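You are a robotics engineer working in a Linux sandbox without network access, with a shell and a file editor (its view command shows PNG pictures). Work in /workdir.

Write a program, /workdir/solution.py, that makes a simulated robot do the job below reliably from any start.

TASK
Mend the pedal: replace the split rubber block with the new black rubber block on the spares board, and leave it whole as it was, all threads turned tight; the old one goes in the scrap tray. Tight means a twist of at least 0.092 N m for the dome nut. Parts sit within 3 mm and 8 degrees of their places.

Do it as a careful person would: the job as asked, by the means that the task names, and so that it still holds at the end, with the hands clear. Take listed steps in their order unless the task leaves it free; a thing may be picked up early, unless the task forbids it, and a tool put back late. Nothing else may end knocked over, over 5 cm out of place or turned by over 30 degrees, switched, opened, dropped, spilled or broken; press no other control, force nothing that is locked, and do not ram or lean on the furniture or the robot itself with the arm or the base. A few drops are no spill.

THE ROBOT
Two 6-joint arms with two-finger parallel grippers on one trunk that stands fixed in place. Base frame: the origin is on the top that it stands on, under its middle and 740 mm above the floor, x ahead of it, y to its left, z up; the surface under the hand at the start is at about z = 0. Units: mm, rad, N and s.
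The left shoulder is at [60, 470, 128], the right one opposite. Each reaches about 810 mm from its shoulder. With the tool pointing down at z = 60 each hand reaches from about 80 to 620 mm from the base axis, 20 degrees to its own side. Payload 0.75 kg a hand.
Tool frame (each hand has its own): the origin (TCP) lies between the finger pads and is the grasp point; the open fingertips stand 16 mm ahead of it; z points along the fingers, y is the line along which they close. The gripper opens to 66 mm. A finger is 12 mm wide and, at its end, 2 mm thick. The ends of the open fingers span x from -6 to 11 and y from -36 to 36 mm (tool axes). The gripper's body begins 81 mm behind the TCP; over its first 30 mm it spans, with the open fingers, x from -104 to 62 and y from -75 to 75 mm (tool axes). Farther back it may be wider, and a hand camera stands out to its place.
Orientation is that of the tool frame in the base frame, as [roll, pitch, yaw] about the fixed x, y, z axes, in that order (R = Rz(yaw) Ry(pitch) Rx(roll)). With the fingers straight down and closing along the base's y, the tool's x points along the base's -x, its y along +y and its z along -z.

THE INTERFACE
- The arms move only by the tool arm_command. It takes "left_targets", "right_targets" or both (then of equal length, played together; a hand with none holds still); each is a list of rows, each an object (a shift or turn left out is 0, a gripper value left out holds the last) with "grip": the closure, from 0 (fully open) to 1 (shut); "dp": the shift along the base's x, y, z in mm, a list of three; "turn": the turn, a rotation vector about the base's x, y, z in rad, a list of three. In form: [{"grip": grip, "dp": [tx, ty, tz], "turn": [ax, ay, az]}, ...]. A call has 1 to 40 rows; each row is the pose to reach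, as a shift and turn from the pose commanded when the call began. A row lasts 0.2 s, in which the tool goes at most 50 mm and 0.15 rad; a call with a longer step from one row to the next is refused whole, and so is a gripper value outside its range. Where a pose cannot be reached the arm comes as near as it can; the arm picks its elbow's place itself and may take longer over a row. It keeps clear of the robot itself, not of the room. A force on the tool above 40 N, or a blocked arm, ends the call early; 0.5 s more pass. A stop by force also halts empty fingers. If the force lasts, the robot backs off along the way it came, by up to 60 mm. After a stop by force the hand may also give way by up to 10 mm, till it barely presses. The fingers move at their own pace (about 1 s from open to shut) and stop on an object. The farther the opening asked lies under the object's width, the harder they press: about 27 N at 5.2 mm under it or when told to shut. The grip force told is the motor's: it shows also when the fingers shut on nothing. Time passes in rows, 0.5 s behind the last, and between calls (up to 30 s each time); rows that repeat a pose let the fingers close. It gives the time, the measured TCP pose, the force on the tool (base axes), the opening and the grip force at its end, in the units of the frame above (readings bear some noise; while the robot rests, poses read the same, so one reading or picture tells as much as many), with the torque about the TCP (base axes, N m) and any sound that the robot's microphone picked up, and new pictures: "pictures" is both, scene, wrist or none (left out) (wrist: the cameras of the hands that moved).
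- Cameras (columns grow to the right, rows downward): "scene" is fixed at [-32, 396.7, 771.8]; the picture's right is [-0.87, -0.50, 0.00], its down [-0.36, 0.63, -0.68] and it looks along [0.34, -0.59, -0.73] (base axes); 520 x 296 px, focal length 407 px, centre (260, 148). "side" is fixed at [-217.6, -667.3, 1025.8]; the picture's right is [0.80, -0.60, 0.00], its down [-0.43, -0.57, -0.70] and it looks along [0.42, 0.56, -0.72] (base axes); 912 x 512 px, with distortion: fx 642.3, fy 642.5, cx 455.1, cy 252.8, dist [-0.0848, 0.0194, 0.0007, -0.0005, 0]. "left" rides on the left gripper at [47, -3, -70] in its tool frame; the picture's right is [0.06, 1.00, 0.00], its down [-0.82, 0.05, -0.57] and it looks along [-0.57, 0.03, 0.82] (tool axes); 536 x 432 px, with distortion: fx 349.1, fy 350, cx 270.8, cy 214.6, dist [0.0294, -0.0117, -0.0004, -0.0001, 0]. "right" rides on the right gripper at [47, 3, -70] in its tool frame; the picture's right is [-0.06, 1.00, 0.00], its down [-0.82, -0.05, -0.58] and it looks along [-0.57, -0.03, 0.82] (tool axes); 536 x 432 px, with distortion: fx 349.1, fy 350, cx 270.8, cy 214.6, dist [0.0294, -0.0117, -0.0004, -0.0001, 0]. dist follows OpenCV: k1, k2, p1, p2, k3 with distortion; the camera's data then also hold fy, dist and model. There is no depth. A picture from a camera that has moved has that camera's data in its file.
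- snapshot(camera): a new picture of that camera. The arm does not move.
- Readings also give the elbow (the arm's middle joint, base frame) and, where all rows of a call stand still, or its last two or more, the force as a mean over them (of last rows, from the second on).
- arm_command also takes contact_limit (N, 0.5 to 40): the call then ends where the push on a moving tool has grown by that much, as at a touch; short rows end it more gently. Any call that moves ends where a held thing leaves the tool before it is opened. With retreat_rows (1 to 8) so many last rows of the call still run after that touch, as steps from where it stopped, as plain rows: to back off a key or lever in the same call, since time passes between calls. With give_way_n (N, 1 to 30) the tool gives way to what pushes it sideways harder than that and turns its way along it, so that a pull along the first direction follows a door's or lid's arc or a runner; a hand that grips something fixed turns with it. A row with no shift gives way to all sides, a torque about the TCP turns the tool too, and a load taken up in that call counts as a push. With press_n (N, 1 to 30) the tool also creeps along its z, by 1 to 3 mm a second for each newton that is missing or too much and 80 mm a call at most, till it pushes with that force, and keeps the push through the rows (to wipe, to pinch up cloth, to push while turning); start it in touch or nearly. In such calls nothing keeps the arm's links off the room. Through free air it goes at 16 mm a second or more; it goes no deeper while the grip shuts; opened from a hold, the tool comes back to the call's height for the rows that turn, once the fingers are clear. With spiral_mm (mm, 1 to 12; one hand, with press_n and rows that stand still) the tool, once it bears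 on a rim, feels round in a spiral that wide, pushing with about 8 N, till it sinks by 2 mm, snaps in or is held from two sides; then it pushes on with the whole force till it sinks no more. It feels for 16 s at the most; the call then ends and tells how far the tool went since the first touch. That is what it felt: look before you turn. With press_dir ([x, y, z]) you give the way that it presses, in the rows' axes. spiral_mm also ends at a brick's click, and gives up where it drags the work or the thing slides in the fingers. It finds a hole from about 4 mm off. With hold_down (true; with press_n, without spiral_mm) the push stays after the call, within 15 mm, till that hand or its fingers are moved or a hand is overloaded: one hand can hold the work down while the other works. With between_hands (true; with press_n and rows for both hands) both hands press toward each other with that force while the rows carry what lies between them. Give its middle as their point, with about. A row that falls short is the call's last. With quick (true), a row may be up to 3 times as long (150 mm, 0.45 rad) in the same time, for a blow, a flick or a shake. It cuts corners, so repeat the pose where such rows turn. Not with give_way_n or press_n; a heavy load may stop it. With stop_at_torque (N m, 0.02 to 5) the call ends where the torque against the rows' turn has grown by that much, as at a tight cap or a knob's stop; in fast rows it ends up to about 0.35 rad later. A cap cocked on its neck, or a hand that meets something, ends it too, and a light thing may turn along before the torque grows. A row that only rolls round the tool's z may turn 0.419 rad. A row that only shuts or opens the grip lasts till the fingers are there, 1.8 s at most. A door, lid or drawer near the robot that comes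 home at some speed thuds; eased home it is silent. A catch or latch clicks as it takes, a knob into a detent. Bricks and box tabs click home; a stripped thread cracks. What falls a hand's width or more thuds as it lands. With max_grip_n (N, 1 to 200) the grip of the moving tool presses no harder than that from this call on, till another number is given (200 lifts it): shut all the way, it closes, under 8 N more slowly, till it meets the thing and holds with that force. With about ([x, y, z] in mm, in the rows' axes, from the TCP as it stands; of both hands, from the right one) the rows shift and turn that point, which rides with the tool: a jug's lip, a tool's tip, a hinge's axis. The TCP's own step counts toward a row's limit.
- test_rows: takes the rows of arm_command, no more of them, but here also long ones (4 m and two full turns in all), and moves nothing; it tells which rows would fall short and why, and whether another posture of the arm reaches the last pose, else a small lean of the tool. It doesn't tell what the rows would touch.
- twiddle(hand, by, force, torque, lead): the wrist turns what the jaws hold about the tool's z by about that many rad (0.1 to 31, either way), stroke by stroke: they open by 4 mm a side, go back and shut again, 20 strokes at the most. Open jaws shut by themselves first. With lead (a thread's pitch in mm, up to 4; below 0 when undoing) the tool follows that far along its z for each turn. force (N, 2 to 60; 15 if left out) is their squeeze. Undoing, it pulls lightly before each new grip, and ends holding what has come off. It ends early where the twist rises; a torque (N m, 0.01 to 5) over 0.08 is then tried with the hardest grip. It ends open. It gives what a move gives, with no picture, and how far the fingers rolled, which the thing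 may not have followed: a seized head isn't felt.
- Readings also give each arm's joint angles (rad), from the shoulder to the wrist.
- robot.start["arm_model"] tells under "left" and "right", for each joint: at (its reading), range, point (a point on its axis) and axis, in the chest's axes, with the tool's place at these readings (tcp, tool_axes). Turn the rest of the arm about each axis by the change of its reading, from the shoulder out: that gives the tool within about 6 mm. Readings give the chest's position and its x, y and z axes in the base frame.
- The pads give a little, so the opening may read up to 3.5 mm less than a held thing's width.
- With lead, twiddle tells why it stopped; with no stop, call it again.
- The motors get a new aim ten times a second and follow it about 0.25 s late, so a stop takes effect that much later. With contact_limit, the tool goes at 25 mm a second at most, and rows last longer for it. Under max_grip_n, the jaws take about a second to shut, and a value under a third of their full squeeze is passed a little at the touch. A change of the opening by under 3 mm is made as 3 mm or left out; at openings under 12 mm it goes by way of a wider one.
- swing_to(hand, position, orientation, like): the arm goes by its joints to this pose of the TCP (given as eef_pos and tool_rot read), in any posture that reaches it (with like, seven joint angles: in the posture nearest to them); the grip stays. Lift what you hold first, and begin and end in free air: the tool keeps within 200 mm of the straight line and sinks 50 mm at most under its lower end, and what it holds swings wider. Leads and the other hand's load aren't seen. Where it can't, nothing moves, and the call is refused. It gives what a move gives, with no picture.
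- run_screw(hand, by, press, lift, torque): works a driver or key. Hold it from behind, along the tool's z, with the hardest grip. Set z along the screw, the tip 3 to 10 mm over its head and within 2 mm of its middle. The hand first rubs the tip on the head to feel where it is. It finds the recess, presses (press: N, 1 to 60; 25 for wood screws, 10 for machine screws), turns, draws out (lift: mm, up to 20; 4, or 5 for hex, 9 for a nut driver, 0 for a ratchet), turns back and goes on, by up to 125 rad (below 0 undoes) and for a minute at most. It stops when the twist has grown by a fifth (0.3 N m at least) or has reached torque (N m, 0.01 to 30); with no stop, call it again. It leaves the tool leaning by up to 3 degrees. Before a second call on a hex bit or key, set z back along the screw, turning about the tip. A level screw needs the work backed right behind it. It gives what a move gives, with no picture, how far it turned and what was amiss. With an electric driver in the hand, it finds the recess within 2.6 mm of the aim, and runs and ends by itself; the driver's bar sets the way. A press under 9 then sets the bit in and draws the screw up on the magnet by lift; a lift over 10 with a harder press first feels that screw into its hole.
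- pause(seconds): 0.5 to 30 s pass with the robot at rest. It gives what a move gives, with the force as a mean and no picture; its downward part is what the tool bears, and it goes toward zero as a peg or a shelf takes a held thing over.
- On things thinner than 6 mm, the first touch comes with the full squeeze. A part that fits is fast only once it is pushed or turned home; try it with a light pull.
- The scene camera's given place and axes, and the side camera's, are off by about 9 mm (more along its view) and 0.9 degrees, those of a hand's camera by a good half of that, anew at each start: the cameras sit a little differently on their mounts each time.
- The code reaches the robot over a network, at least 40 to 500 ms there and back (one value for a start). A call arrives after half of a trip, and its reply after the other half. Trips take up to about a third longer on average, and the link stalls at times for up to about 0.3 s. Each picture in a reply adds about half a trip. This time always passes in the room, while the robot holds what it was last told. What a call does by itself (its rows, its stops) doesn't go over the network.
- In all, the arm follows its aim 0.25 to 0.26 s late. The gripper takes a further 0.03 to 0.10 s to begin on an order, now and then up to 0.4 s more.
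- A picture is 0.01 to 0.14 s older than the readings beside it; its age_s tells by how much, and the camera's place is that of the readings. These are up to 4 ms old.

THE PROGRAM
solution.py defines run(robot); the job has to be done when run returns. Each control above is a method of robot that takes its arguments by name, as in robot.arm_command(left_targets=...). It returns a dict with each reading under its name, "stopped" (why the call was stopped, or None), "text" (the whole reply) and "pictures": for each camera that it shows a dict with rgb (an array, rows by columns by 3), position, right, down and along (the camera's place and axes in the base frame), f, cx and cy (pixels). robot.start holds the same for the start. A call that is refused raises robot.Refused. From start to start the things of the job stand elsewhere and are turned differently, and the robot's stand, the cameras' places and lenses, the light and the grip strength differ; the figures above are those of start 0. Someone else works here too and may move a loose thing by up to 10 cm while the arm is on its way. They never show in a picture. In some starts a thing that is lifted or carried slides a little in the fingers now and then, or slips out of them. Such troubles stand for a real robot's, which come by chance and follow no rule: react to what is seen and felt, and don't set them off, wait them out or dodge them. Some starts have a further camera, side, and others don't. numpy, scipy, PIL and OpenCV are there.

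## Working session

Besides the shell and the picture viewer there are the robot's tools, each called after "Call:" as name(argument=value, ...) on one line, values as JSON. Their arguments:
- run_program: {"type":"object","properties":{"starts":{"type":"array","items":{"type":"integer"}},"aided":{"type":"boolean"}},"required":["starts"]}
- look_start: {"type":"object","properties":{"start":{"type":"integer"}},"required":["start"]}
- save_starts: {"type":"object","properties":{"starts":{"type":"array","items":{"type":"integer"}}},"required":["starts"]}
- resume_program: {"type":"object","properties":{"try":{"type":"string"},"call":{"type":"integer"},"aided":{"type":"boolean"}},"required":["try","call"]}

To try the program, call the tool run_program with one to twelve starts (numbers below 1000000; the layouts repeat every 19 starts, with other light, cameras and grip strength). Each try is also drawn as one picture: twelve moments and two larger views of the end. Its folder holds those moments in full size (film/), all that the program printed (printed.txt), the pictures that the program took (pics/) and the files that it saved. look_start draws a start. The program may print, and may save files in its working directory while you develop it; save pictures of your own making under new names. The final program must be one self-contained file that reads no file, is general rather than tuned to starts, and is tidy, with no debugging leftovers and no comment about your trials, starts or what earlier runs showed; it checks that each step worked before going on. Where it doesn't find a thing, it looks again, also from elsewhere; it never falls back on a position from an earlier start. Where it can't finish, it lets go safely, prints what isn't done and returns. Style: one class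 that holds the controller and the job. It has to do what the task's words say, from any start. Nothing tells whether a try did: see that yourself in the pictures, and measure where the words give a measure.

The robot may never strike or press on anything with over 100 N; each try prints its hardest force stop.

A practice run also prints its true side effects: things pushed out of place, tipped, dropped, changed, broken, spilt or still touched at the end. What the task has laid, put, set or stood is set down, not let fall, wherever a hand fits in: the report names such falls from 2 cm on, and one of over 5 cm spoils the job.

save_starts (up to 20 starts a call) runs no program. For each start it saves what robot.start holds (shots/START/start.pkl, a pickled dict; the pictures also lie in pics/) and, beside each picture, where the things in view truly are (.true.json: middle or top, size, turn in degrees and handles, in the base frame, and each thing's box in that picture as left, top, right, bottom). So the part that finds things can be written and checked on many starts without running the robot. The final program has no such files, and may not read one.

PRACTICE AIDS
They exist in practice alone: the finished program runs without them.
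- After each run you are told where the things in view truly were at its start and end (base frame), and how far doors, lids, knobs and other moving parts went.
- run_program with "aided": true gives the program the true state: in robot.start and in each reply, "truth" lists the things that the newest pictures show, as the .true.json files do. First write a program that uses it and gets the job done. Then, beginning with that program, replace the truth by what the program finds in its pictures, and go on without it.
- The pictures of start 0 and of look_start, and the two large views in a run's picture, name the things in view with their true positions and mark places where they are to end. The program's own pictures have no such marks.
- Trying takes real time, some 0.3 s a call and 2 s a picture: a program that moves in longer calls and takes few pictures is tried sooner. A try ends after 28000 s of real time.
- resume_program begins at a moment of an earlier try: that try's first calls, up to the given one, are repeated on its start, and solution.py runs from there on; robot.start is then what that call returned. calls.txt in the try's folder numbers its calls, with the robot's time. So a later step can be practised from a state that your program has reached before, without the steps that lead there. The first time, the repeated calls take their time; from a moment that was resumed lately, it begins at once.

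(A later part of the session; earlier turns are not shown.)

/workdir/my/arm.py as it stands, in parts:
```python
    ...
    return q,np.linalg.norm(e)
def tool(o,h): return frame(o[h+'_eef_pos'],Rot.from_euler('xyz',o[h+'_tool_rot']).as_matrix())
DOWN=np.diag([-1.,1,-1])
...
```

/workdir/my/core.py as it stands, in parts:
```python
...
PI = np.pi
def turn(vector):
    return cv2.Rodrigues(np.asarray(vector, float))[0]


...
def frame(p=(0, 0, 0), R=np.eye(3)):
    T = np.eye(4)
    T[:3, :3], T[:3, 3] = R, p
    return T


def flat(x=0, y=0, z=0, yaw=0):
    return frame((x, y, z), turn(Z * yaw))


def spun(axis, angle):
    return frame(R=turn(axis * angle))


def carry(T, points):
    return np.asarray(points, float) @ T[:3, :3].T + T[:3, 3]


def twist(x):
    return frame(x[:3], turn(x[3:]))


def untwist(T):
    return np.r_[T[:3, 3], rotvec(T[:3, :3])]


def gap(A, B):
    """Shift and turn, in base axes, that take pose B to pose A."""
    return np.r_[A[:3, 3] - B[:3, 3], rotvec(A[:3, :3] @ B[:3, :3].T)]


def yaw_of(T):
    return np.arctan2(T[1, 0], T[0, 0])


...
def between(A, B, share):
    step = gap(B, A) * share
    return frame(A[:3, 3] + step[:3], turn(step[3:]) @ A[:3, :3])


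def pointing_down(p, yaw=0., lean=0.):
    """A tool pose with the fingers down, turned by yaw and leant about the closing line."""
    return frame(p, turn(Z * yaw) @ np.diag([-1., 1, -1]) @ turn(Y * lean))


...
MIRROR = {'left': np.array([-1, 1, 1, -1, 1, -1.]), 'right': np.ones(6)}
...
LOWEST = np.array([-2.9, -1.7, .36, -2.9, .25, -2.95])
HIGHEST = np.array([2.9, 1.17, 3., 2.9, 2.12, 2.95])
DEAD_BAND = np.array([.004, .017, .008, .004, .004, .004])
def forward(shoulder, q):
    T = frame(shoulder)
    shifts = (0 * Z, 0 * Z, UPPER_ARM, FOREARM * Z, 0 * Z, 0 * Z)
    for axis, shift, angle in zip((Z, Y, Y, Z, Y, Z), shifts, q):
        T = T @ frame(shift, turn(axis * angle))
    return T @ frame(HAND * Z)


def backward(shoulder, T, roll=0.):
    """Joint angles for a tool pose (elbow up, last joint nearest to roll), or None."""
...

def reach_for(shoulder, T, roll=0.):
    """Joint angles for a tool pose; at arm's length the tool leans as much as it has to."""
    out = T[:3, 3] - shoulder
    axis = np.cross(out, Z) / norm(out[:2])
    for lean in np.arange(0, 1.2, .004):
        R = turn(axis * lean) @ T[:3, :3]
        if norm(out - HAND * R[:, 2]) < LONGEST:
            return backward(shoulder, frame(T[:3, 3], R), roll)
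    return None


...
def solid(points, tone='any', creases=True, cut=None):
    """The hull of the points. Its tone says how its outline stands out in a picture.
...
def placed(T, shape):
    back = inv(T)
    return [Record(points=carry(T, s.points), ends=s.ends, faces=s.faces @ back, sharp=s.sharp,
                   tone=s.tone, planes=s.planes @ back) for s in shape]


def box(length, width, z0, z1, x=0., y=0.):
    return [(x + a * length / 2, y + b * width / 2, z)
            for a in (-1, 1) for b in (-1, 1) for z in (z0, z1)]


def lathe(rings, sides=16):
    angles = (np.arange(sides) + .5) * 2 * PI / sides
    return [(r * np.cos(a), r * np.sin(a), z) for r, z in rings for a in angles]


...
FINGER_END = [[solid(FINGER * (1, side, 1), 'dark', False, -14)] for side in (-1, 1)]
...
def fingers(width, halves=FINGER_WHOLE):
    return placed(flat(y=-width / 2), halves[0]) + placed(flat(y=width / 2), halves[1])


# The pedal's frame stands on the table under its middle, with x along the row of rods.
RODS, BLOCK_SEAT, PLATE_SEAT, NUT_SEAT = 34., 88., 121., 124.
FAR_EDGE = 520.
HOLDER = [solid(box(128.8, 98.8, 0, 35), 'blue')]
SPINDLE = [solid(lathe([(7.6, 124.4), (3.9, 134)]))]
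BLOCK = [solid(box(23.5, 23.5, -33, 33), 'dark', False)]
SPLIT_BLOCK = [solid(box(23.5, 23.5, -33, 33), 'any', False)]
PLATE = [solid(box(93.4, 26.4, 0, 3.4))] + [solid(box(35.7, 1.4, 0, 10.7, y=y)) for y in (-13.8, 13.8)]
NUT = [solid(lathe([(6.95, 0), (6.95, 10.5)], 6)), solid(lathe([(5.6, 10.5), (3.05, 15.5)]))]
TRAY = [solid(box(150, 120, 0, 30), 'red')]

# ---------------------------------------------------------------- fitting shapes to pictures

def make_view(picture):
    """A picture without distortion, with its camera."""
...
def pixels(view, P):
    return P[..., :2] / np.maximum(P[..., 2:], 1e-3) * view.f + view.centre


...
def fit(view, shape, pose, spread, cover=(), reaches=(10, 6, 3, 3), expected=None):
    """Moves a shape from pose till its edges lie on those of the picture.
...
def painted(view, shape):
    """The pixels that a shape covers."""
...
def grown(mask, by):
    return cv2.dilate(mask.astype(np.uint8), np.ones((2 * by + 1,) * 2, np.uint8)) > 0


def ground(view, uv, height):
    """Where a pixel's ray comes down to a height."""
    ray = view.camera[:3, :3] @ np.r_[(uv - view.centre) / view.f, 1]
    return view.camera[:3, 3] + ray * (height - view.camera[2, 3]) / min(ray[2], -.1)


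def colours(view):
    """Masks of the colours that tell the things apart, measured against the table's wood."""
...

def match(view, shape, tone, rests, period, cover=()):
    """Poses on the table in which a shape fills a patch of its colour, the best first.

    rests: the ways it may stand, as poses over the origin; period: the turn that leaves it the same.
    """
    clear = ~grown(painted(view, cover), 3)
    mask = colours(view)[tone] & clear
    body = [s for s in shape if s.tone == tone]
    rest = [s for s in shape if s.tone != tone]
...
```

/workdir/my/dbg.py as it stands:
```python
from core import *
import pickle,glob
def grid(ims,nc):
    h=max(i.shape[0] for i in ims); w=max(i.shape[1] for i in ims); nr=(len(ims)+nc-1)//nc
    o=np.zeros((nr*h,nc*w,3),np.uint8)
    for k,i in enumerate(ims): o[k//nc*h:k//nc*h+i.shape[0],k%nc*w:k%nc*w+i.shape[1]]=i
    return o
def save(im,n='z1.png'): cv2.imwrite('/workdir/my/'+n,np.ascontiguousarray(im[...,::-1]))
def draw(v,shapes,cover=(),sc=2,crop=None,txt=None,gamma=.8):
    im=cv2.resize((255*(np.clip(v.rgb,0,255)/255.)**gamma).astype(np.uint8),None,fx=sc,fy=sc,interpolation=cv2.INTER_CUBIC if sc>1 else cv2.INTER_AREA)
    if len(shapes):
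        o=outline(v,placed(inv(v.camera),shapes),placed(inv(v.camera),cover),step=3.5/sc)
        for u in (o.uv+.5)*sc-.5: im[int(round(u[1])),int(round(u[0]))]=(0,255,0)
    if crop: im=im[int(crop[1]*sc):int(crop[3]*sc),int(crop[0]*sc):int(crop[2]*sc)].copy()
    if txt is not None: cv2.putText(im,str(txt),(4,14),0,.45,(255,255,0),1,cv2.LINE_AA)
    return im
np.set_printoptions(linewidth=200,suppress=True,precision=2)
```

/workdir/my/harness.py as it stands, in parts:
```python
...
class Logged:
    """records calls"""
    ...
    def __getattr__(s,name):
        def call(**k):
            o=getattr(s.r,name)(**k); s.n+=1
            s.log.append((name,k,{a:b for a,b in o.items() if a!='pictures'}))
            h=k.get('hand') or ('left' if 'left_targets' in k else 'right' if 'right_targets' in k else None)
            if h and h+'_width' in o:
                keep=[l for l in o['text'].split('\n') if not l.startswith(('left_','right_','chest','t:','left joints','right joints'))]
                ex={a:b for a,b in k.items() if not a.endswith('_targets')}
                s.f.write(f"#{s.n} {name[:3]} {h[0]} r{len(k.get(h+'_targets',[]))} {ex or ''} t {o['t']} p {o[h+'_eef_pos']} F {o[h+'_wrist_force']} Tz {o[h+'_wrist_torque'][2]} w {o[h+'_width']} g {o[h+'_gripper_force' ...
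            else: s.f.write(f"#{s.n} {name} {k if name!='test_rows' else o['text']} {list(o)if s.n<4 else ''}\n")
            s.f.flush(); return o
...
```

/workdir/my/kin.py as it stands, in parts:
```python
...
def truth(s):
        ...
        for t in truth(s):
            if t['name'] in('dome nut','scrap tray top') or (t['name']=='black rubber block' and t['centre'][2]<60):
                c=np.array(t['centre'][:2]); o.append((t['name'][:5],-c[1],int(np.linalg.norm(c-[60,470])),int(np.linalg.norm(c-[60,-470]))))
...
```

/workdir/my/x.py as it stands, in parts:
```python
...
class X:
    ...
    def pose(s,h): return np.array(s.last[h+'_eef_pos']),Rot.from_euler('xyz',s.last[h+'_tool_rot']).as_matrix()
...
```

```bash
cd /workdir/my; python - <<'E'
s=open('core.py').read()
a=s.index("def match(")
s=s[:a]+'''def patches(view, tone, cover):
    clear, masks = ~grown(painted(view, cover), 3), colours(view)
    return Record(tone=tone, clear=clear, own=masks[tone] & clear, wood=masks['wood'])


def slide(view, masks, shape, T, rounds):
    """Slides a shape over the table onto the patch of its colour, and rates how well it fills it."""
    body = np.vstack([s.points for s in shape if s.tone == masks.tone])
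    middle = body.mean(0)
    window = middle + (body - middle) * 1.25 + np.sign(body - middle) * 4

    def shown(*parts):
        return painted(view, [Record(points=carry(T, points)) for points in parts])

    def centre(patch):
        m = cv2.moments(patch.view(np.uint8), True)
        return ground(view, np.array([m['m10'], m['m01']]) / m['m00'], carry(T, middle)[2])

    for left in range(rounds, -1, -1):
        seen = masks.clear & ~shown(*(s.points for s in shape if s.tone != masks.tone))
        expected, around = shown(body) & seen, shown(window) & seen
        patch = around & masks.own
        if not expected.any() or not patch.any():
            return Record(pose=T, overlap=0., share=0.)
        if left:
            T = frame((centre(patch) - centre(expected)) * (1, 1, 0)) @ T
    ring = around & ~expected
    on_wood = min(1, 4 * (ring & masks.wood).sum() / (ring.sum() + 1))
    return Record(pose=T, overlap=on_wood * (expected & patch).sum() / (expected | patch).sum(),
                  share=expected.sum() / area_of(view, carry(T, body)))


def area_of(view, points):
    uv = pixels(view, carry(inv(view.camera), points))
    return cv2.contourArea(cv2.convexHull(uv.astype(np.float32))) + 1


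def match(view, shape, rests, cover):
    """Poses on the table in which a shape fills a patch of its first solid's colour, the best first.

    rests: the ways in which it may stand, as poses over the origin.
    """
    masks, found = patches(view, shape[0].tone, cover), []
    _, _, stats, centres = cv2.connectedComponentsWithStats(grown(masks.own, 1).view(np.uint8))
    for k in np.argsort(-stats[1:, 4])[:12] + 1:
        trials = []
        for rest in rests:
            points = carry(rest, shape[0].points)
            spot = ground(view, centres[k], points[:, 2].mean()) * (1, 1, 0)
            if spot[0] < FAR_EDGE and .15 < stats[k, 4] / area_of(view, points + spot) < 3:
                trials += [slide(view, masks, shape, flat(*spot, yaw) @ rest, 2)
                           for yaw in np.arange(0, PI, PI / 8)]
        if trials:
            best = max(trials, key=lambda m: m.overlap)
            for step in (PI / 16, PI / 32):
                T = best.pose
                best = max((slide(view, masks, shape, frame(T[:3, 3], turn(Z * a) @ T[:3, :3]), 2)
                            for a in (-step, 0, step)), key=lambda m: m.overlap)
            found.append(best)
    return sorted((m for m in found if m.share > .3 and m.overlap > .5), key=lambda m: -m.overlap)
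'''
s=s.replace('''def box(length''','''def apart(shape, other):
    """A lower bound of the distance between two shapes."""
    def beyond(a, b):
        return (b.points @ a.planes[:, :3].T + a.planes[:, 3]).min(0).max()
    return min((max(beyond(a, b), beyond(b, a)) for a in shape for b in other), default=np.inf)


def box(length''')
s=s.replace('''

# The pedal's frame stands''','''

HAND_BODY = [solid(box(166, 150, -140, -81, x=-21)), solid(box(46, 46, -81, -60, x=50)),
             solid(box(56, 130, -81, -50)), solid(box(90, 90, -240, -140))]
POLE = [solid(lathe([(56, 0), (56, 85)], 8)), solid(lathe([(32, 85), (32, 900)], 8))]
TABLE = [solid(box(3000, 3000, -300, 0))]

# The pedal's frame stands''')
open('core.py','w').write(s)
E
cat > job.py <<'E'
from core import *

# ---------------------------------------------------------------- the job

USUAL_ERRORS = np.array([.03, .02, .02, .04, .03, .03, 4, 4, 4, .008, .008, .008])
SIGHT = np.array([-.4, 0, .917])


def sighting(view, found, shift, angle):
    """A fit as a measurement in its camera's frame, no surer than that shift and angle."""
    spread = inv(found.info + np.eye(6) * 1e-4) + np.diag([shift ** 2] * 3 + [angle ** 2] * 3)
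    return Record(view=view, back=inv(found.pose) @ view.camera, weight=np.linalg.cholesky(inv(spread)).T)


class PedalJob:
    def __init__(self, robot):
        self.robot, self.reading = robot, robot.start
        self.arms = []
        for name, side in (('left', 1), ('right', -1)):
            arm = Record(name=name, side=side, shoulder=np.array([60., 470 * side, 128]),
                         offsets=np.zeros(6), play=np.zeros(6), load=None, finger_fits=[])
            arm.aim, read = self.motors(arm)
            arm.mount = arm.stated_mount = inv(read) @ make_view(robot.start['pictures'][name]).camera
            self.arms.append(arm)
        self.views, self.pedal_fits, self.pedal = [], [], flat()
        self.things = []
        self.holder = self.add('holder', HOLDER + SPINDLE, flat(), 'pedal')
        self.plate = self.add('end plate', PLATE, flat(z=PLATE_SEAT), 'pedal')
        self.nuts = [self.add('nut', NUT, flat(x, z=NUT_SEAT), 'pedal') for x in (RODS, -RODS)]
        self.old, self.kept = (self.add(name, SPLIT_BLOCK, flat(x, z=BLOCK_SEAT), 'pedal')
                               for name, x in (('split block', RODS), ('sound block', -RODS)))
        self.new, self.tray = self.add('new block', BLOCK), self.add('scrap tray', TRAY)
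        self.leaflet = self.add('leaflet', [solid(box(200, 900, 0, 265, x=520))], flat(), 'table')

    def note(self, *words):
        pass

    # ------------------------------------------------------------ what is where

    def add(self, name, shape, pose=None, on=None):
        """on: 'table', 'pedal' or an arm's name, which the pose is relative to; None if not known."""
        self.things.append(Record(name=name, shape=shape, pose=pose, on=on))
        return self.things[-1]

    def where(self, thing):
        if thing.on in MIRROR:
            return self.tool(next(arm for arm in self.arms if arm.name == thing.on)) @ thing.pose
        return self.pedal @ thing.pose if thing.on == 'pedal' else thing.pose

    def pedal_shape(self, *without):
        return [s for t in self.things if t.on == 'pedal' and not any(t is w for w in without)
                for s in placed(t.pose, t.shape)]

    def scene(self, *without):
        return POLE + [s for t in self.things if t.on in ('table', 'pedal') and not any(t is w for w in without)
                       for s in placed(self.where(t), t.shape)]

    def hand(self, arm, width=None):
        """The hand with what it holds, in the tool's frame."""
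        load = placed(arm.load.pose, arm.load.shape) if arm.load else []
        return fingers(self.width(arm) if width is None else width) + HAND_BODY + load

    # ------------------------------------------------------------ readings

    def motors(self, arm):
        """The joint angles and the tool's pose as the motors read them."""
        R = Rotation.from_euler('xyz', self.reading[arm.name + '_tool_rot']).as_matrix()
        return (np.delete(self.reading[arm.name + '_joint angles'], 2) * MIRROR[arm.name],
                frame(self.reading[arm.name + '_eef_pos'], R))

    def tool(self, arm, motors=None, offsets=None):
        """Where the tool truly is, as far as the calibration tells."""
        q, read = motors or self.motors(arm)
        offsets = arm.offsets if offsets is None else offsets
        return forward(arm.shoulder, q + offsets) @ inv(forward(arm.shoulder, q)) @ read

    def joints(self, arm):
        q = self.motors(arm)[0] + arm.offsets
        exact = backward(arm.shoulder, self.tool(arm), q[5])
        return q if exact is None else exact

    def width(self, arm):
        return self.reading[arm.name + '_width']

    def look(self, arm):
        view = make_view(self.robot.snapshot(camera=arm.name)['pictures'][arm.name])
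        view.arm, view.motors, view.width = arm, self.motors(arm), self.width(arm)
        view.camera = self.tool(arm) @ arm.mount
        return view

    def fingers_in(self, view):
        return placed(view.camera @ inv(view.arm.mount), fingers(view.width))

    # ------------------------------------------------------------ motion

    def command(self, arm, rows, **options):
        self.reading = self.robot.arm_command(**{arm.name + '_targets': rows}, **options)
        if self.reading['stopped']:
            arm.aim, arm.play = self.motors(arm)[0], np.zeros(6)
        return not self.reading['stopped']

    def follow(self, arm, path, width=None, **options):
        """Plays joint angles row by row, taking up the dead band of each joint that turns back."""
        q, aim, play, aims = self.joints(arm), arm.aim, arm.play, []
        for goal in path:
            pushed = np.clip(play + (goal - q) / .002, -1, 1)
            aim = aim + goal - q + DEAD_BAND * (pushed - play)
            aim[2] = max(aim[2], .3)
            q, play = goal, pushed
            aims.append(aim)
        arm.play = play
        grip = {} if width is None else {'grip': 1 - width / 66}
        for first in range(0, len(aims), 40):
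            start = forward(arm.shoulder, arm.aim)
            steps = [gap(forward(arm.shoulder, aim), start) for aim in aims[first:first + 40]]
            arm.aim = aims[first + len(steps) - 1]
            if not self.command(arm, [dict(dp=s[:3].tolist(), turn=s[3:].tolist(), **grip) for s in steps],
                                **options):
                raise RuntimeError(f'the {arm.name} arm was stopped: {self.reading["stopped"]}')

    def swing(self, arm, q, goal):
        """Rows from one posture to another, joint by joint."""
        poses = [forward(arm.shoulder, step) for step in np.linspace(q, goal, 5)]
        speed = 4 * np.max([norm(gap(A, B).reshape(2, 3), axis=1) for A, B in zip(poses, poses[1:])], axis=0)
        return list(np.linspace(q, goal, int(max(speed[0] / 22, speed[1] / .1)) + 2)[1:])

    def line(self, arm, q, pose, step=20.):
        """Rows that take the tool straight from a posture to a pose."""
        start, path = forward(arm.shoulder, q), [q]
        far = norm(gap(pose, start).reshape(2, 3), axis=1)
        for share in np.linspace(0, 1, int(max(far[0] / step, far[1] / .08)) + 2)[1:]:
            path.append(reach_for(arm.shoulder, between(start, pose, share), path[-1][5]))
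            if path[-1] is None:
                raise RuntimeError(f'a place is out of the {arm.name} arm\'s reach')
        return path[1:]

    def posture(self, arm, pose, lean=0.):
        """The joint angles for a pose, if the arm gets there without leaning by more than that."""
        q = reach_for(arm.shoulder, pose, most=lean)
        if q is not None and (LOWEST < q - arm.offsets).all() and (q - arm.offsets < HIGHEST).all():
            return q
        return None

    def room(self, arm, path, *without, width=None):
        """The least distance of the hand from the table and the things on it, over some postures."""
        hand, scene = self.hand(arm, width), self.scene(*without) + TABLE
        return min(apart(placed(forward(arm.shoulder, q), hand), scene) for q in path)

    def travel(self, arm, goal, width=None):
        """Goes to a posture by the lowest way that keeps clear of everything."""
        def raised(q, level):
            T = forward(arm.shoulder, q)
            return self.line(arm, q, flat(z=level - T[2, 3]) @ T) if level > T[2, 3] else [q]

        q, best = self.joints(arm), None
        for level in range(0, 340, 30):
            up, down = raised(q, level), raised(goal, level)[::-1] + [goal]
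            across = self.swing(arm, up[-1], down[0])
            room = min(25, self.room(arm, up[-1:] + across))
            if best is None or room > best[0] + 1:
                best = room, up + up[-1:] + across + down
            if room >= 25:
                break
        if best[0] < 5:
            raise RuntimeError(f'the {arm.name} hand has no free way')
        self.follow(arm, best[1], width)

    def go_home(self, arm):
        self.travel(arm, backward(arm.shoulder, pointing_down((290, 400 * arm.side, 300), -.3 * arm.side)))

    def viewpoints(self, arm, target, distances, room=25):
        """Postures in which the hand's camera has a point in view, ahead of the fingers."""
        for yaw, lean, tilt, distance in itertools.product(np.arange(-PI, PI, PI / 6), (.45, .2, -.1, -.4),
                                                           (0, -.3, .3), distances):
            R = (pointing_down(target, yaw, lean) @ spun(X, tilt))[:3, :3]
            q = self.posture(arm, frame(target - R @ (arm.mount[:3, 3] + distance * SIGHT), R))
            if q is not None and self.room(arm, [q]) > room:
                yield q

    # ------------------------------------------------------------ calibration

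    def fit_fingers(self, view):
        """Finds the fingers in a picture, which tells how the camera sits on its hand."""
        arm, shape = view.arm, fingers(view.width, FINGER_END)
        expected, spread = view.camera @ inv(arm.stated_mount), (5, 5, 7, .01, .01, .01)
        starts = [view.camera @ inv(arm.mount)]
        if not arm.finger_fits:
            starts += [expected @ flat(x, y, z) for x in (-5, 5) for y in (-5, 5) for z in (-7, 7)]
        best = max((fit(view, shape, T, spread, reaches=(24, 12, 6, 3, 3), expected=expected) for T in starts),
                   key=lambda f: f.score)
        if best.score > .65:
            arm.finger_fits.append(sighting(view, best, .15, .001))
            self.calibrate()

    def calibrate(self):
        """Joint offsets and camera mounts that best explain all fits of the fingers and the pedal."""
        def unpack(x):
            return {arm.name: (part[:6], arm.stated_mount @ twist(part[6:]))
                    for arm, part in zip(self.arms, x[:24].reshape(2, 12))}

        def misfits(x):
            errors, pedal = unpack(x), flat(x[24], x[25], 0, x[26])
            rows = [x[:24] / np.tile(USUAL_ERRORS, 2)]
            for arm in self.arms:
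                tool = inv(errors[arm.name][1])
                rows += [s.weight @ untwist(s.back @ tool) for s in arm.finger_fits]
            for s in self.pedal_fits:
                offsets, mount = errors[s.view.arm.name]
                camera = self.tool(s.view.arm, s.view.motors, offsets) @ mount
                rows.append(s.weight @ untwist(s.back @ inv(camera) @ pedal))
            return np.concatenate(rows)

        start = [np.r_[arm.offsets, untwist(inv(arm.stated_mount) @ arm.mount)] for arm in self.arms]
        start = np.r_[start[0], start[1], self.pedal[:2, 3], yaw_of(self.pedal)]
        scale = np.r_[USUAL_ERRORS, USUAL_ERRORS, 10, 10, .03]
        result = least_squares(lambda step: misfits(start + step * scale), np.zeros(27), loss='soft_l1',
                               f_scale=2., max_nfev=25, ftol=1e-4)
        x = start + result.x * scale
        for arm in self.arms:
            arm.offsets, arm.mount = unpack(x)[arm.name]
        self.pedal = flat(x[24], x[25], 0, x[26])
        for view in self.views:
            view.camera = self.tool(view.arm, view.motors) @ view.arm.mount
        return norm(result.fun[len(result.fun) - 6 * len(self.pedal_fits):].reshape(-1, 6), axis=1)

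    def fit_pedal(self, view):
        """The pedal's pose as one picture shows it, or None."""
        shape, cover = self.pedal_shape(), self.fingers_in(view)
        starts = [self.pedal] + [m.pose @ spun(Z, PI * (m.pose[:3, 0] @ self.pedal[:3, 0] < 0))
                                 for m in match(view, shape, [flat()], cover)[:2]]
        fits = [fit(view, shape, T, (30, 30, 20, .06, .06, .15), cover, (20, 12, 6, 3, 3)) for T in starts]
        masks = patches(view, 'blue', cover)
        fits = [f for f in fits if f.score > .45 and slide(view, masks, shape, f.pose, 0).overlap > .55]
        return max(fits, key=lambda f: f.score, default=None)

    def learn_arm(self, arm):
        """Looks at the pedal from many sides, and so learns the arm's errors."""
        choice = np.array(list(self.viewpoints(arm, carry(self.pedal, (0, 0, 80)), (215, 275), 45)))
        weights, chosen = (1, 1, 1, 1.5, 1.5, .4), []
        far = -norm((choice - self.joints(arm)) * weights, axis=1)
        for _ in range(8):
            chosen.append(choice[np.argmax(far)])
            far = np.min([norm((choice - q) * weights, axis=1) for q in chosen], axis=0)
        for q in chosen[:1] + sorted(chosen[1:], key=lambda q: q[5]):
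            self.travel(arm, q)
            view = self.look(arm)
            self.views.append(view)
            found = self.fit_pedal(view)
            if found:
                self.pedal_fits.append(sighting(view, found, .35, .002))
                before = gap(found.pose, self.pedal)
                misfit = self.calibrate()
                self.note('cal', arm.name, round(found.score, 2), before * (1, 1, 1, 57, 57, 57), misfit[-1].round(1))
            else:
                self.note('cal', arm.name, 'no fit')
        self.note(misfit, arm.offsets * 1e3)
        self.go_home(arm)

    # ------------------------------------------------------------ finding things

    def survey(self, arm):
        """Pictures of the table from above."""
        for bearing, radius, width in ((.6, 270, 22), (.95, 300, 66), (1.4, 280, 66), (1.15, 430, 66)):
            yaw = -arm.side * bearing
            goal = reach_for(arm.shoulder, pointing_down(arm.shoulder + turn(Z * yaw) @ (radius, 0, 180), yaw, .2))
            self.follow(arm, self.swing(arm, self.joints(arm), goal) + [goal] * 2, width)
            self.views.append(self.look(arm))

    def candidates(self, views, shape, rests, *without):
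        """Where a thing may be, going by all these pictures; the likeliest first."""
        scene = self.scene(*without) if self.pedal_fits else []
        found = [m for view in views for m in match(view, shape, rests, self.fingers_in(view) + scene)]
        ranked = []
        while found:
            spots = np.array([m.pose[:2, 3] for m in found])
            near = norm(spots[:, None] - spots, axis=2) < 55
            worth = np.array([m.overlap ** 2 * min(m.share, .8) for m in found])
            group = near[np.argmax(near @ worth)]
            ranked.append(found[np.argmax(worth * group)].pose)
            found = [m for m, taken in zip(found, group) if not taken]
        return ranked

    def get_ready(self):
        self.holder.on = None
        for arm in self.arms:
            goal = backward(arm.shoulder, pointing_down((290, 400 * arm.side, 300), -.3 * arm.side))
            self.follow(arm, self.swing(arm, self.joints(arm), goal))
        self.holder.on = 'pedal'
        for arm in self.arms:
            self.survey(arm)
            self.follow(arm, self.swing(arm, self.joints(arm), backward(arm.shoulder, pointing_down((290, 400 * arm.side, 300), -.3 * arm.side))))
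        for view in sorted(self.views, key=lambda view: -view.width):
            self.fit_fingers(view)
        self.pedal = self.candidates(self.views, self.pedal_shape(), [flat()])[0]
        for arm in self.arms:
            self.learn_arm(arm)
E
python - <<'E'
s=open('/workdir/my/core.py').read()
s=s.replace('''def reach_for(shoulder, T, roll=0.):''','''def reach_for(shoulder, T, roll=0., most=1.2):''').replace("for lean in np.arange(0, 1.2, .004):","for lean in np.arange(0, most + .001, .004):")
open('/workdir/my/core.py','w').write(s)
E
cat >> harness.py <<'E'
from job import *
class Dev(PedalJob):
    def note(s,*a): s.robot.note('   ',*a)
    def mark(s,name):
        r=s.robot; s.robot=None; s.calls=r.n; s.truth0=getattr(s,'truth0',r.start.get('truth'))
        rd=s.reading; s.reading={k:v for k,v in rd.items() if k!='pictures'}
        pickle.dump(s.__dict__,open(f'{name}.pkl','wb')); s.robot=r; r.note('MARK',name,'after call',r.n)
def restore(path,robot=None,cls=Dev):
    j=cls.__new__(cls); j.__dict__.update(pickle.load(open(path if path[0]=='/' else '/workdir/runs/'+path+'.pkl','rb')))
    if robot is not None: j.robot=Logged(robot); j.robot.n=j.calls; j.reading={**j.reading,**robot.start}
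    else: j.robot=Record(note=print)
    return j
E
cat > ../solution.py <<'E'
import sys; sys.path.insert(0,'/workdir/my')
from harness import *
def run(robot):
    j=Dev(Logged(robot))
    try: j.get_ready()
    finally: j.mark('ready')
E
cat > t5.py <<'E'
from harness import *
from kin import truth
for s in (0,2,5,7,9,10,11,15,16,18):
    o=pickle.load(open(f'/tmp/j{s}.pkl','rb')); j=Dev(Record(start=pickle.load(open(f'/workdir/shots/{s}/start.pkl','rb')),note=print)); t=time.time()
    V=[v for k,v in enumerate(o.views) if k%5!=4]
    c=j.candidates(V,j.pedal_shape(),[flat()]); H=[t for t in truth(s) if t['name']=='pedal holder'][0]; j.pedal=c[0]
    print(s,[int(norm(p[:2,3]-H['centre'][:2])) for p in c],[len(list(j.viewpoints(a,carry(j.pedal,(0,0,80)),(215,275),45))) for a in j.arms],round(time.time()-t,1))
E
python t5.py
```

```text
0 [9, 263, 397] [46, 41] 1.0
2 [13, 219, 363, 218] [35, 52] 0.8
5 [26, 356, 212, 379] [47, 13] 0.9
7 [15, 394] [145, 18] 0.9
9 [6, 362, 216, 430, 532, 553, 364] [93, 47] 1.2
10 [17, 412, 350, 508, 324] [97, 46] 1.1
11 [12, 381, 408, 576, 314, 328] [90, 18] 1.0
15 [15, 263, 409, 691] [27, 104] 1.1
16 [31, 385, 399] [159, 7] 1.1
18 [27, 219, 329, 407, 387] [46, 20] 0.9
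```

```bash
cd /workdir/my; sed -i 's/(215, 275), 45)/(210, 265, 320), 45)/; s/(.45, .2, -.1, -.4),/(.45, .2, -.1, -.4, -.7),/' job.py
```

```text
(no output)
```

Call:
run_program(starts=[4,16], aided=true)

```text
start 4: the program ran to its end; ended at 140 s after 55 calls; force stops 0; side effects: none; picture: runs/007_start4/film.png
truly, at the start (base frame, mm): pedal holder middle [243.0, 34.0, 67.0], turned -91.0 degrees; black rubber block middle [243.0, 68.0, 88.0], turned -91.0 degrees; black rubber block middle [364.0, 129.0, 33.0], turned 45.0 degrees; pedal end plate middle [243.0, 34.0, 126.0], turned -91.0 degrees; dome nut middle [243.0, 68.0, 132.0], turned -91.0 degrees; dome nut middle [242.0, 0.0, 132.0], turned -91.0 degrees; split rubber block middle [242.0, 0.0, 88.0], turned -91.0 degrees; scrap tray top [290.0, -138.0, 4.0], turned -80.0 degrees; scrap tray middle [290.0, -138.0, 15.0], turned -80.0 degrees; spares board middle [243.0, 216.0, 16.0], turned -83.0 degrees; pedal leaflet middle [538.0, -8.0, 133.0], turned -82.0 degrees; folded orange t-shirt middle [359.0, 457.0, 31.0], turned -89.0 degrees; folded orange t-shirt middle [368.0, 462.0, 10.0], turned -91.0 degrees
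truly, at the end (base frame, mm): pedal holder middle [243.0, 34.0, 67.0], turned -91.0 degrees; black rubber block middle [243.0, 68.0, 88.0], turned -91.0 degrees; black rubber block middle [364.0, 129.0, 33.0], turned 45.0 degrees; pedal end plate middle [243.0, 34.0, 126.0], turned -91.0 degrees; dome nut middle [243.0, 68.0, 132.0], turned -91.0 degrees; dome nut middle [242.0, 0.0, 132.0], turned -91.0 degrees; split rubber block middle [242.0, 0.0, 88.0], turned -91.0 degrees; scrap tray top [290.0, -138.0, 4.0], turned -80.0 degrees; folded orange t-shirt middle [359.0, 457.0, 31.0], turned -89.0 degrees; folded blue shorts middle [361.0, -460.0, 24.0], turned -89.0 degrees; folded blue shorts middle [367.0, -454.0, 8.0], turned -91.0 degrees; folded orange t-shirt middle [368.0, 462.0, 10.0], turned -91.0 degrees; spares board middle [243.0, 216.0, 16.0], turned -83.0 degrees; scrap tray middle [290.0, -138.0, 15.0], turned -80.0 degrees; blue shorts middle [622.0, 417.0, 34.0], its own corners (two of the hem, then the upper outer ends) [[573.0, 425.0, 1.0], [580.0, 306.0, 1.0], [687.0, 295.0, 4.0], [713.0, 443.0, 3.0]], the middle of its top edge [642.0, 338.0, 1.0], 18% lying open; orange t-shirt middle [634.0, -355.0, 35.0], its own corners (two of the hem, then the upper outer ends) [[553.0, -350.0, 2.0], [629.0, -332.0, 1.0], [650.0, -453.0, 1.0], [573.0, -282.0, 3.0]], the middle of its top edge [726.0, -407.0, 2.0], 17% lying open

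start 16: the program crashed; ended at 92 s after 34 calls; force stops 0; side effects: none; picture: runs/007_start16/film.png
truly, at the start (base frame, mm): pedal holder middle [139.0, 115.0, 67.0], turned -120.0 degrees; black rubber block middle [157.0, 144.0, 88.0], turned -120.0 degrees; black rubber block middle [322.0, 344.0, 33.0], turned -40.0 degrees; pedal end plate middle [139.0, 115.0, 126.0], turned -120.0 degrees; dome nut middle [157.0, 144.0, 132.0], turned -120.0 degrees; dome nut middle [122.0, 85.0, 132.0], turned -120.0 degrees; split rubber block middle [122.0, 85.0, 88.0], turned -120.0 degrees; scrap tray top [196.0, -78.0, 4.0], turned -78.0 degrees; folded orange t-shirt middle [310.0, 557.0, 31.0], turned -89.0 degrees; folded orange t-shirt middle [318.0, 562.0, 10.0], turned -91.0 degrees; folded blue shorts middle [311.0, -360.0, 24.0], turned -89.0 degrees; folded blue shorts middle [317.0, -354.0, 8.0], turned -91.0 degrees; spares board middle [220.0, 308.0, 16.0], turned -90.0 degrees; blue shorts middle [572.0, 516.0, 34.0], its own corners (two of the hem, then the upper outer ends) [[523.0, 525.0, 1.0], [530.0, 406.0, 1.0], [638.0, 394.0, 4.0], [664.0, 543.0, 3.0]], the middle of its top edge [592.0, 438.0, 1.0], 18% lying open; pedal leaflet middle [479.0, 105.0, 133.0], turned -84.0 degrees
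truly, at the end (base frame, mm): pedal holder middle [139.0, 115.0, 67.0], turned -120.0 degrees; black rubber block middle [157.0, 144.0, 88.0], turned -120.0 degrees; black rubber block middle [322.0, 344.0, 33.0], turned -40.0 degrees; pedal end plate middle [139.0, 115.0, 126.0], turned -120.0 degrees; dome nut middle [157.0, 144.0, 132.0], turned -120.0 degrees; dome nut middle [122.0, 85.0, 132.0], turned -120.0 degrees; split rubber block middle [122.0, 85.0, 88.0], turned -120.0 degrees; scrap tray top [196.0, -78.0, 4.0], turned -78.0 degrees; folded blue shorts middle [311.0, -360.0, 24.0], turned -89.0 degrees; folded blue shorts middle [317.0, -354.0, 8.0], turned -91.0 degrees; spares board middle [220.0, 308.0, 16.0], turned -90.0 degrees; scrap tray middle [196.0, -78.0, 15.0], turned -78.0 degrees; orange t-shirt middle [584.0, -255.0, 35.0], its own corners (two of the hem, then the upper outer ends) [[503.0, -250.0, 2.0], [579.0, -232.0, 1.0], [600.0, -353.0, 1.0], [523.0, -182.0, 3.0]], the middle of its top edge [676.0, -307.0, 2.0], 17% lying open
Traceback (most recent call last):
  File "solution.py", line 5, in run
    try: j.get_ready()
         ~~~~~~~~~~~^^
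  File "/workdir/my/job.py", line 296, in get_ready
    self.learn_arm(arm)
    ~~~~~~~~~~~~~~^^^^^
  File "/workdir/my/job.py", line 245, in learn_arm
    self.travel(arm, q)
    ~~~~~~~~~~~^^^^^^^^
  File "/workdir/my/job.py", line 165, in travel
    raise RuntimeError(f'the {arm.name} hand has no free way')
RuntimeError: the left hand has no free way
```

```bash
cd /workdir/runs; grep -hv '^#' 007_start*/log.txt
```

```text
    cal left 0.64 [ 4.12 -3.03  0.61  1.2   2.61 -1.15] 0.1
    cal left 0.54 [10.94 -3.86  2.15 -0.19  1.62  0.6 ] 0.7
    cal left 0.67 [-0.06  1.71 -0.61  0.6   0.22 -0.  ] 2.9
    cal left 0.57 [ 5.85 -1.84  0.49 -1.6  -2.41 -0.56] 8.1
    cal left 0.48 [ 4.4   4.47 -3.85  0.72 -0.5   1.01] 15.3
    cal left 0.54 [ 0.35 -0.7   1.72  0.24  0.1  -0.28] 2.5
    cal left 0.68 [-1.33 -0.34  0.42 -0.42 -0.01 -0.05] 2.9
MARK ready after call 34
    cal left 0.6 [ 1.56 -1.78  7.85 -2.24  0.67 -0.84] 0.1
    cal left 0.48 [-0.02  0.51  0.46  0.36  0.88  0.04] 1.2
    cal left 0.63 [ 0.22  0.22  0.06  0.32 -0.04 -0.27] 1.6
    cal left no fit
    cal left 0.59 [ 0.94 -1.92 -0.44 -0.13 -0.12  0.22] 3.2
    cal left 0.49 [-1.65  1.81 -0.26  0.09 -0.19  0.39] 4.4
    cal left 0.63 [-0.11  1.03  0.61  0.24  0.34 -0.05] 2.7
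    cal left 0.58 [ 0.12 -0.19  0.93  0.14  0.05 -0.19] 2.5
    [1.48 2.21 1.62 4.43 4.7  2.61 2.47] [ -0.     8.09  -5.21  36.07  14.19 -16.63]
    cal right 0.57 [ 6.3   9.55  2.27  1.53 -2.07 -1.47] 0.2
    cal right 0.63 [-3.32  3.06  0.36 -0.19  0.27  0.15] 1.0
    cal right 0.57 [-0.6   0.59 -0.32  0.24  0.06  0.15] 1.5
    cal right 0.51 [ 0.14 -3.17 -0.08 -0.44  0.25 -0.63] 4.5
    cal right 0.51 [ 1.96  0.15 -1.41  0.1  -0.08 -0.23] 2.8
    cal right 0.45 [-0.33  0.38  0.84 -0.18 -0.2  -0.61] 3.5
    cal right 0.6 [-0.23  0.16 -0.2  -0.25  0.02  0.09] 1.8
    cal right 0.62 [-0.09  0.35 -0.13  0.16 -0.14  0.05] 1.5
    [1.46 2.23 1.61 4.4  4.75 2.66 2.46 3.18 3.53 1.79 5.01 3.57 3.53 1.94 1.5 ] [-14.78  -0.49  -0.11  20.79  40.47  -6.91]
MARK ready after call 55
```

```bash
cd /workdir/my; cat > t6.py <<'E'
from harness import *
import sys
def crop(v,shape,cover,c,r=110,sc=1.5,txt=None):
    uv=pixels(v,carry(inv(v.camera),c)); x=int(np.clip(uv[0]-r,0,536-2*r)); y=int(np.clip(uv[1]-r,0,432-2*r))
    return draw(v,shape,cover,sc=sc,crop=(x,y,x+2*r,y+2*r),txt=txt)
if __name__=='__main__':
    ims=[]
    for p in sys.argv[1:]:
        j=restore(p+'/ready')
        for v in j.views[8:16]:
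            f=j.fit_pedal(v)
            ims.append(crop(v,placed(f.pose if f else j.pedal,j.pedal_shape()),j.fingers_in(v),carry(j.pedal,(0,0,65)),125,1.4,f'{f.score:.2f}' if f else 'none'))
    save(grid(ims,4))
E
python t6.py 007_start16 007_start4
```

```text
(no output)
```

View /workdir/my/z1.png

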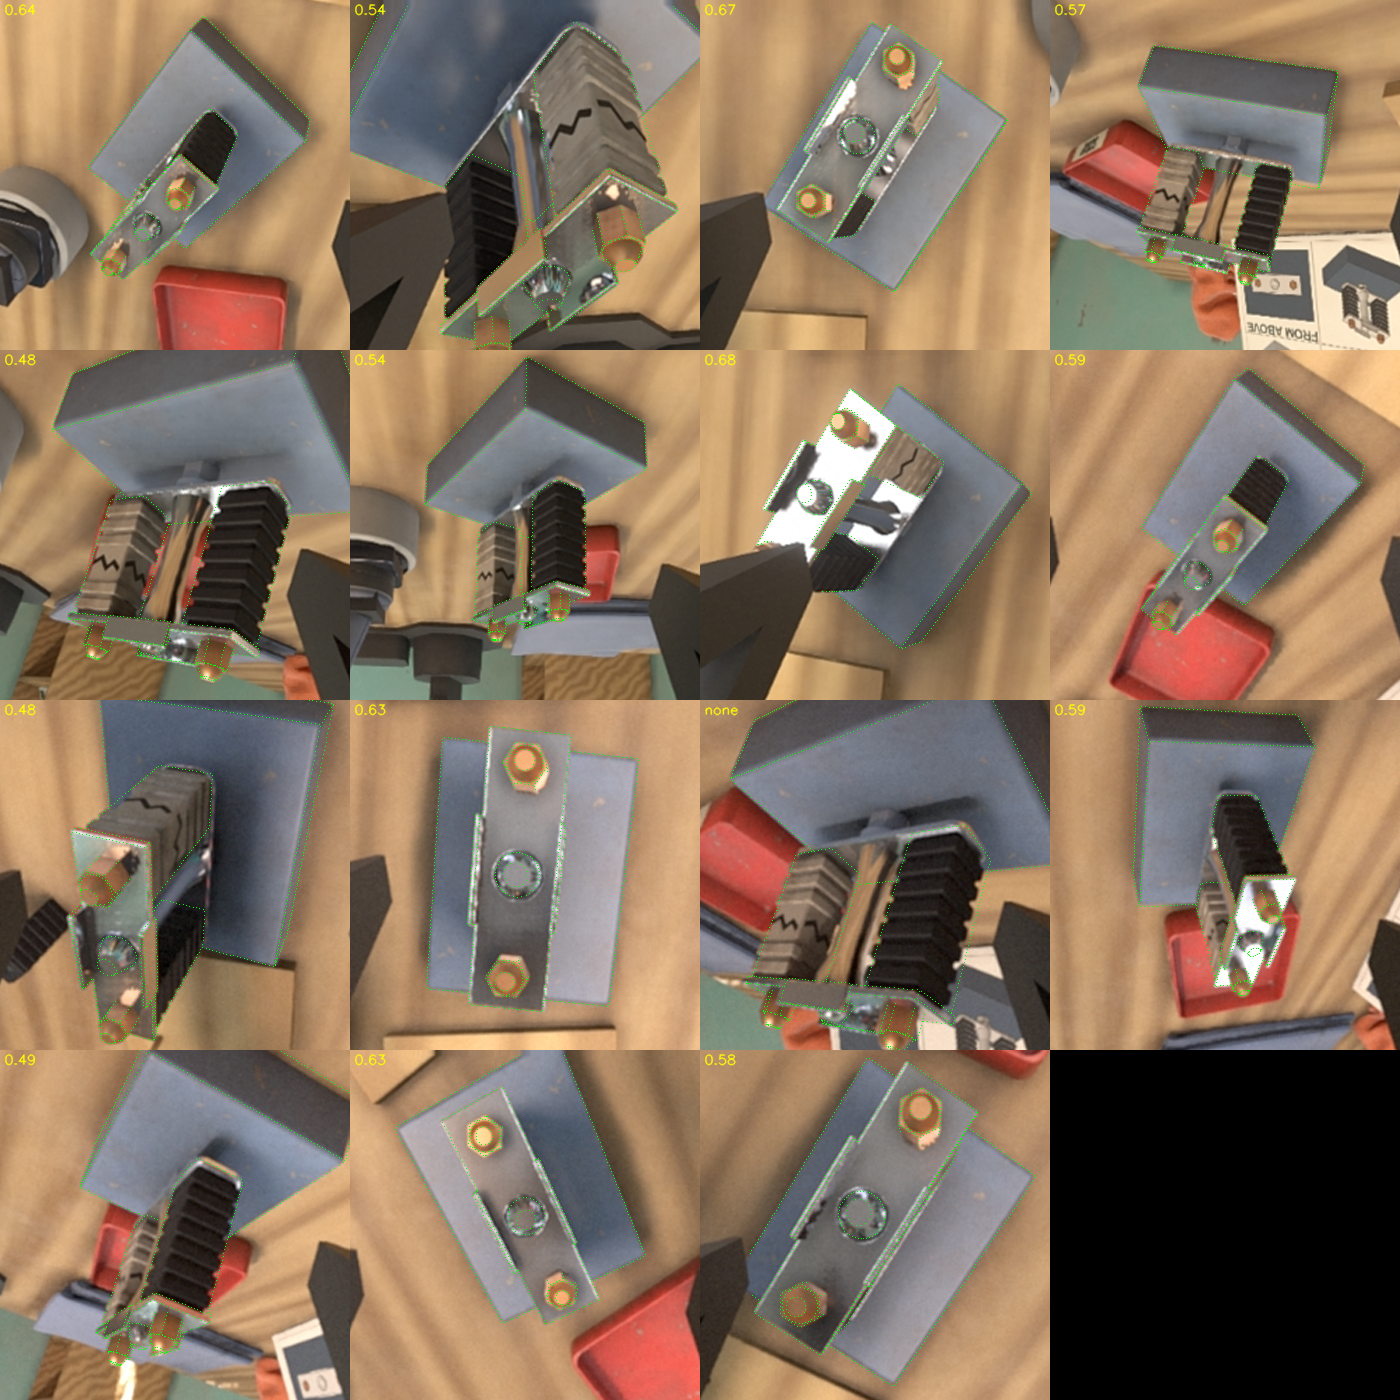

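```bash
cd /workdir/my; cat > t7.py <<'E'
from harness import *
import sys
for p in sys.argv[1:]:
    j=restore(p+'/ready')
    for s in j.pedal_fits:
        v=s.view; P=v.camera@inv(s.back); T=v.camera@inv(v.arm.mount); c=flat(z=110)
        print(v.arm.name[0],v.motors[0],'lean',round(np.degrees(np.arccos(-T[2,2]))),'err',gap(P@c,j.pedal@c)*(1,1,1,57,57,57))
    print([(a.offsets*1e3,untwist(inv(a.stated_mount)@a.mount)*(1,1,1,1e3,1e3,1e3)) for a in j.arms],j.pedal[:2,3],np.degrees(yaw_of(j.pedal)))
E
python t7.py 007_start16 007_start4
```

```text
l [-0.84 -0.23  1.66 -0.31  1.84  0.68] lean 17 err [-0.25  0.45  1.18  0.01  0.05 -0.13]
l [-1.28  0.6   0.95 -0.2   2.11 -2.96] lean 28 err [-1.12  0.77 -0.49 -0.43 -0.61 -0.05]
l [-1.33 -0.45  1.95 -0.12  1.25 -2.82] lean 27 err [-0.04  0.33  1.96  0.09 -0.02  0.1 ]
l [-2.79 -0.62  2.44  0.69  1.61 -2.17] lean 42 err [-2.59  2.37  1.35 -1.98 -1.92 -0.85]
l [-1.26 -0.96  2.72 -0.28  0.7   0.1 ] lean 44 err [ 3.15  3.2  -3.02  0.58 -0.2   0.77]
l [ 0.18 -1.09  2.56 -0.75  1.83  1.72] lean 42 err [ 0.33 -1.36  0.21  0.31  0.08 -0.19]
l [-1.88 -0.37  1.97  0.4   1.28  2.81] lean 30 err [-0.94  0.46  0.32 -0.34 -0.07 -0.04]
[(array([ -0.  ,   3.26, -14.69,  18.82, -59.62, -74.86]), array([  1.48,  -2.53,   4.31,  -7.32,   1.42, -11.71])), (array([ 0.,  0., -0.,  0., -0.,  0.]), array([-0.  , -3.26,  4.52, -2.95, -2.39,  6.65]))] [156.38 114.63] 60.30084287355771
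l [-0.9   0.02  1.42 -0.32  1.66  0.12] lean 16 err [ 0.18  0.25  0.09 -0.2   0.1   0.12]
l [-1.44  0.65  0.77  0.32  1.78 -2.92] lean 21 err [ 0.24  0.05 -0.5  -0.08  0.27 -0.03]
l [-1.1   0.05  1.64 -0.25  1.02 -2.62] lean 26 err [ 0.31 -0.12  0.02  0.13  0.09 -0.14]
l [-1.31 -0.45  2.02  0.14  1.11  0.18] lean 27 err [ 0.74 -1.62 -0.54 -0.16  0.02  0.18]
l [-0.85 -0.44  2.4  -0.73  0.68  0.76] lean 42 err [-1.36  1.29 -0.02  0.03 -0.11  0.41]
l [-1.23  0.61  0.58  0.14  2.06  0.95] lean 12 err [ 0.46  0.18  0.43  0.17  0.28 -0.  ]
l [-1.26  0.02  1.69  0.09  0.99  2.91] lean 25 err [ 0.19 -0.35  0.79  0.13  0.06 -0.14]
r [ 0.98  0.2   1.19  0.31  1.7  -0.02] lean 19 err [ 0.59 -0.71  1.02  0.53  0.05  0.12]
r [ 1.21  0.18  1.5  -0.09  0.92 -2.53] lean 29 err [ 0.14  0.66 -0.07 -0.46 -0.13  0.1 ]
r [ 1.42  0.63  0.76 -0.45  1.62 -1.81] lean 25 err [-0.58  0.19 -0.08  0.01  0.01  0.06]
r [ 1.03 -0.12  2.21  0.71  0.42 -0.67] lean 43 err [-0.01 -1.14  0.51 -0.29  0.28 -0.26]
r [ 1.25 -0.54  2.37 -0.11  0.5  -0.18] lean 45 err [ 1.04 -0.1  -1.02  0.29  0.04 -0.03]
r [ 1.49 -0.05  2.13 -0.81  0.43  1.43] lean 44 err [-0.46  0.19  0.56 -0.1  -0.08 -0.52]
r [1.22 0.17 1.52 0.1  0.92 2.31] lean 28 err [-0.08  0.5  -0.14 -0.25  0.01  0.05]
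r [1.22 0.67 0.64 0.06 1.62 2.77] lean 11 err [-0.34 -0.01 -0.11  0.12 -0.13  0.04]
[(array([-17.46,   7.84,  -4.92,  35.98,  14.31, -15.97]), array([  2.48,   0.85,  -0.77,   6.16, -10.94,  -3.91])), (array([-14.78,  -0.49,  -0.11,  20.79,  40.47,  -6.91]), array([-1.03,  3.58,  3.96,  4.11,  0.42,  6.62]))] [238.98  34.01] 88.70085809642778
```

```bash
cd /workdir/my; cat >> core.py <<'E'


# ---------------------------------------------------------------- a plan of the table

CELL = 4.
CELLS = np.stack(np.meshgrid(np.arange(40, 640, CELL), np.arange(-440, 480, CELL), [0.], indexing='ij'),
                 -1)[:, :, 0]


def table_plan(views, covers):
    """For each cell of the table, how many pictures show there wood, paper, an edge, and anything."""
    counts = np.zeros((4,) + CELLS.shape[:2])
    for view, cover in zip(views, covers):
        masks, clear = colours(view), ~grown(painted(view, cover), 4)
        light = np.log(cv2.GaussianBlur(view.rgb, (0, 0), 1).mean(2) + 8)
        edges = grown(np.abs(light - cv2.GaussianBlur(light, (0, 0), 3)) > .06, 2)
        P = carry(inv(view.camera), CELLS)
        near = (P[..., 2] > 0) & (norm(P, axis=2) < 640)
        uv = pixels(view, P).astype(np.float32)
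        for count, mask in zip(counts, (masks['wood'], masks['white'], edges, clear)):
            count += near * cv2.remap((mask & clear).view(np.uint8), uv, None, cv2.INTER_NEAREST)
    return counts
E
cat > t8.py <<'E'
from harness import *
ims=[]
def show(j,V):
    w,p,e,n=table_plan(V,[j.fingers_in(v)+(j.scene(j.leaflet) if j.pedal_fits else []) for v in V])
    a=np.dstack([w/np.maximum(n,1),p/np.maximum(n,1),(n==0)*.5]); b=np.dstack([e/np.maximum(n,1)]*3)
    return [cv2.resize((x*255).astype(np.uint8)[::-1,::-1],None,fx=1.5,fy=1.5,interpolation=0) for x in(a,b)]
j=restore('007_start4/ready'); ims+=show(j,j.views)
j=restore('007_start16/ready'); ims+=show(j,j.views)
for s in (0,5,7,9,10,11,15,18):
    o=pickle.load(open(f'/tmp/j{s}.pkl','rb')); j.pedal_fits=[]; ims+=show(j,[v for k,v in enumerate(o.views) if k%5!=4])
save(grid(ims,4))
E
python t8.py
```

```text
(no output)
```

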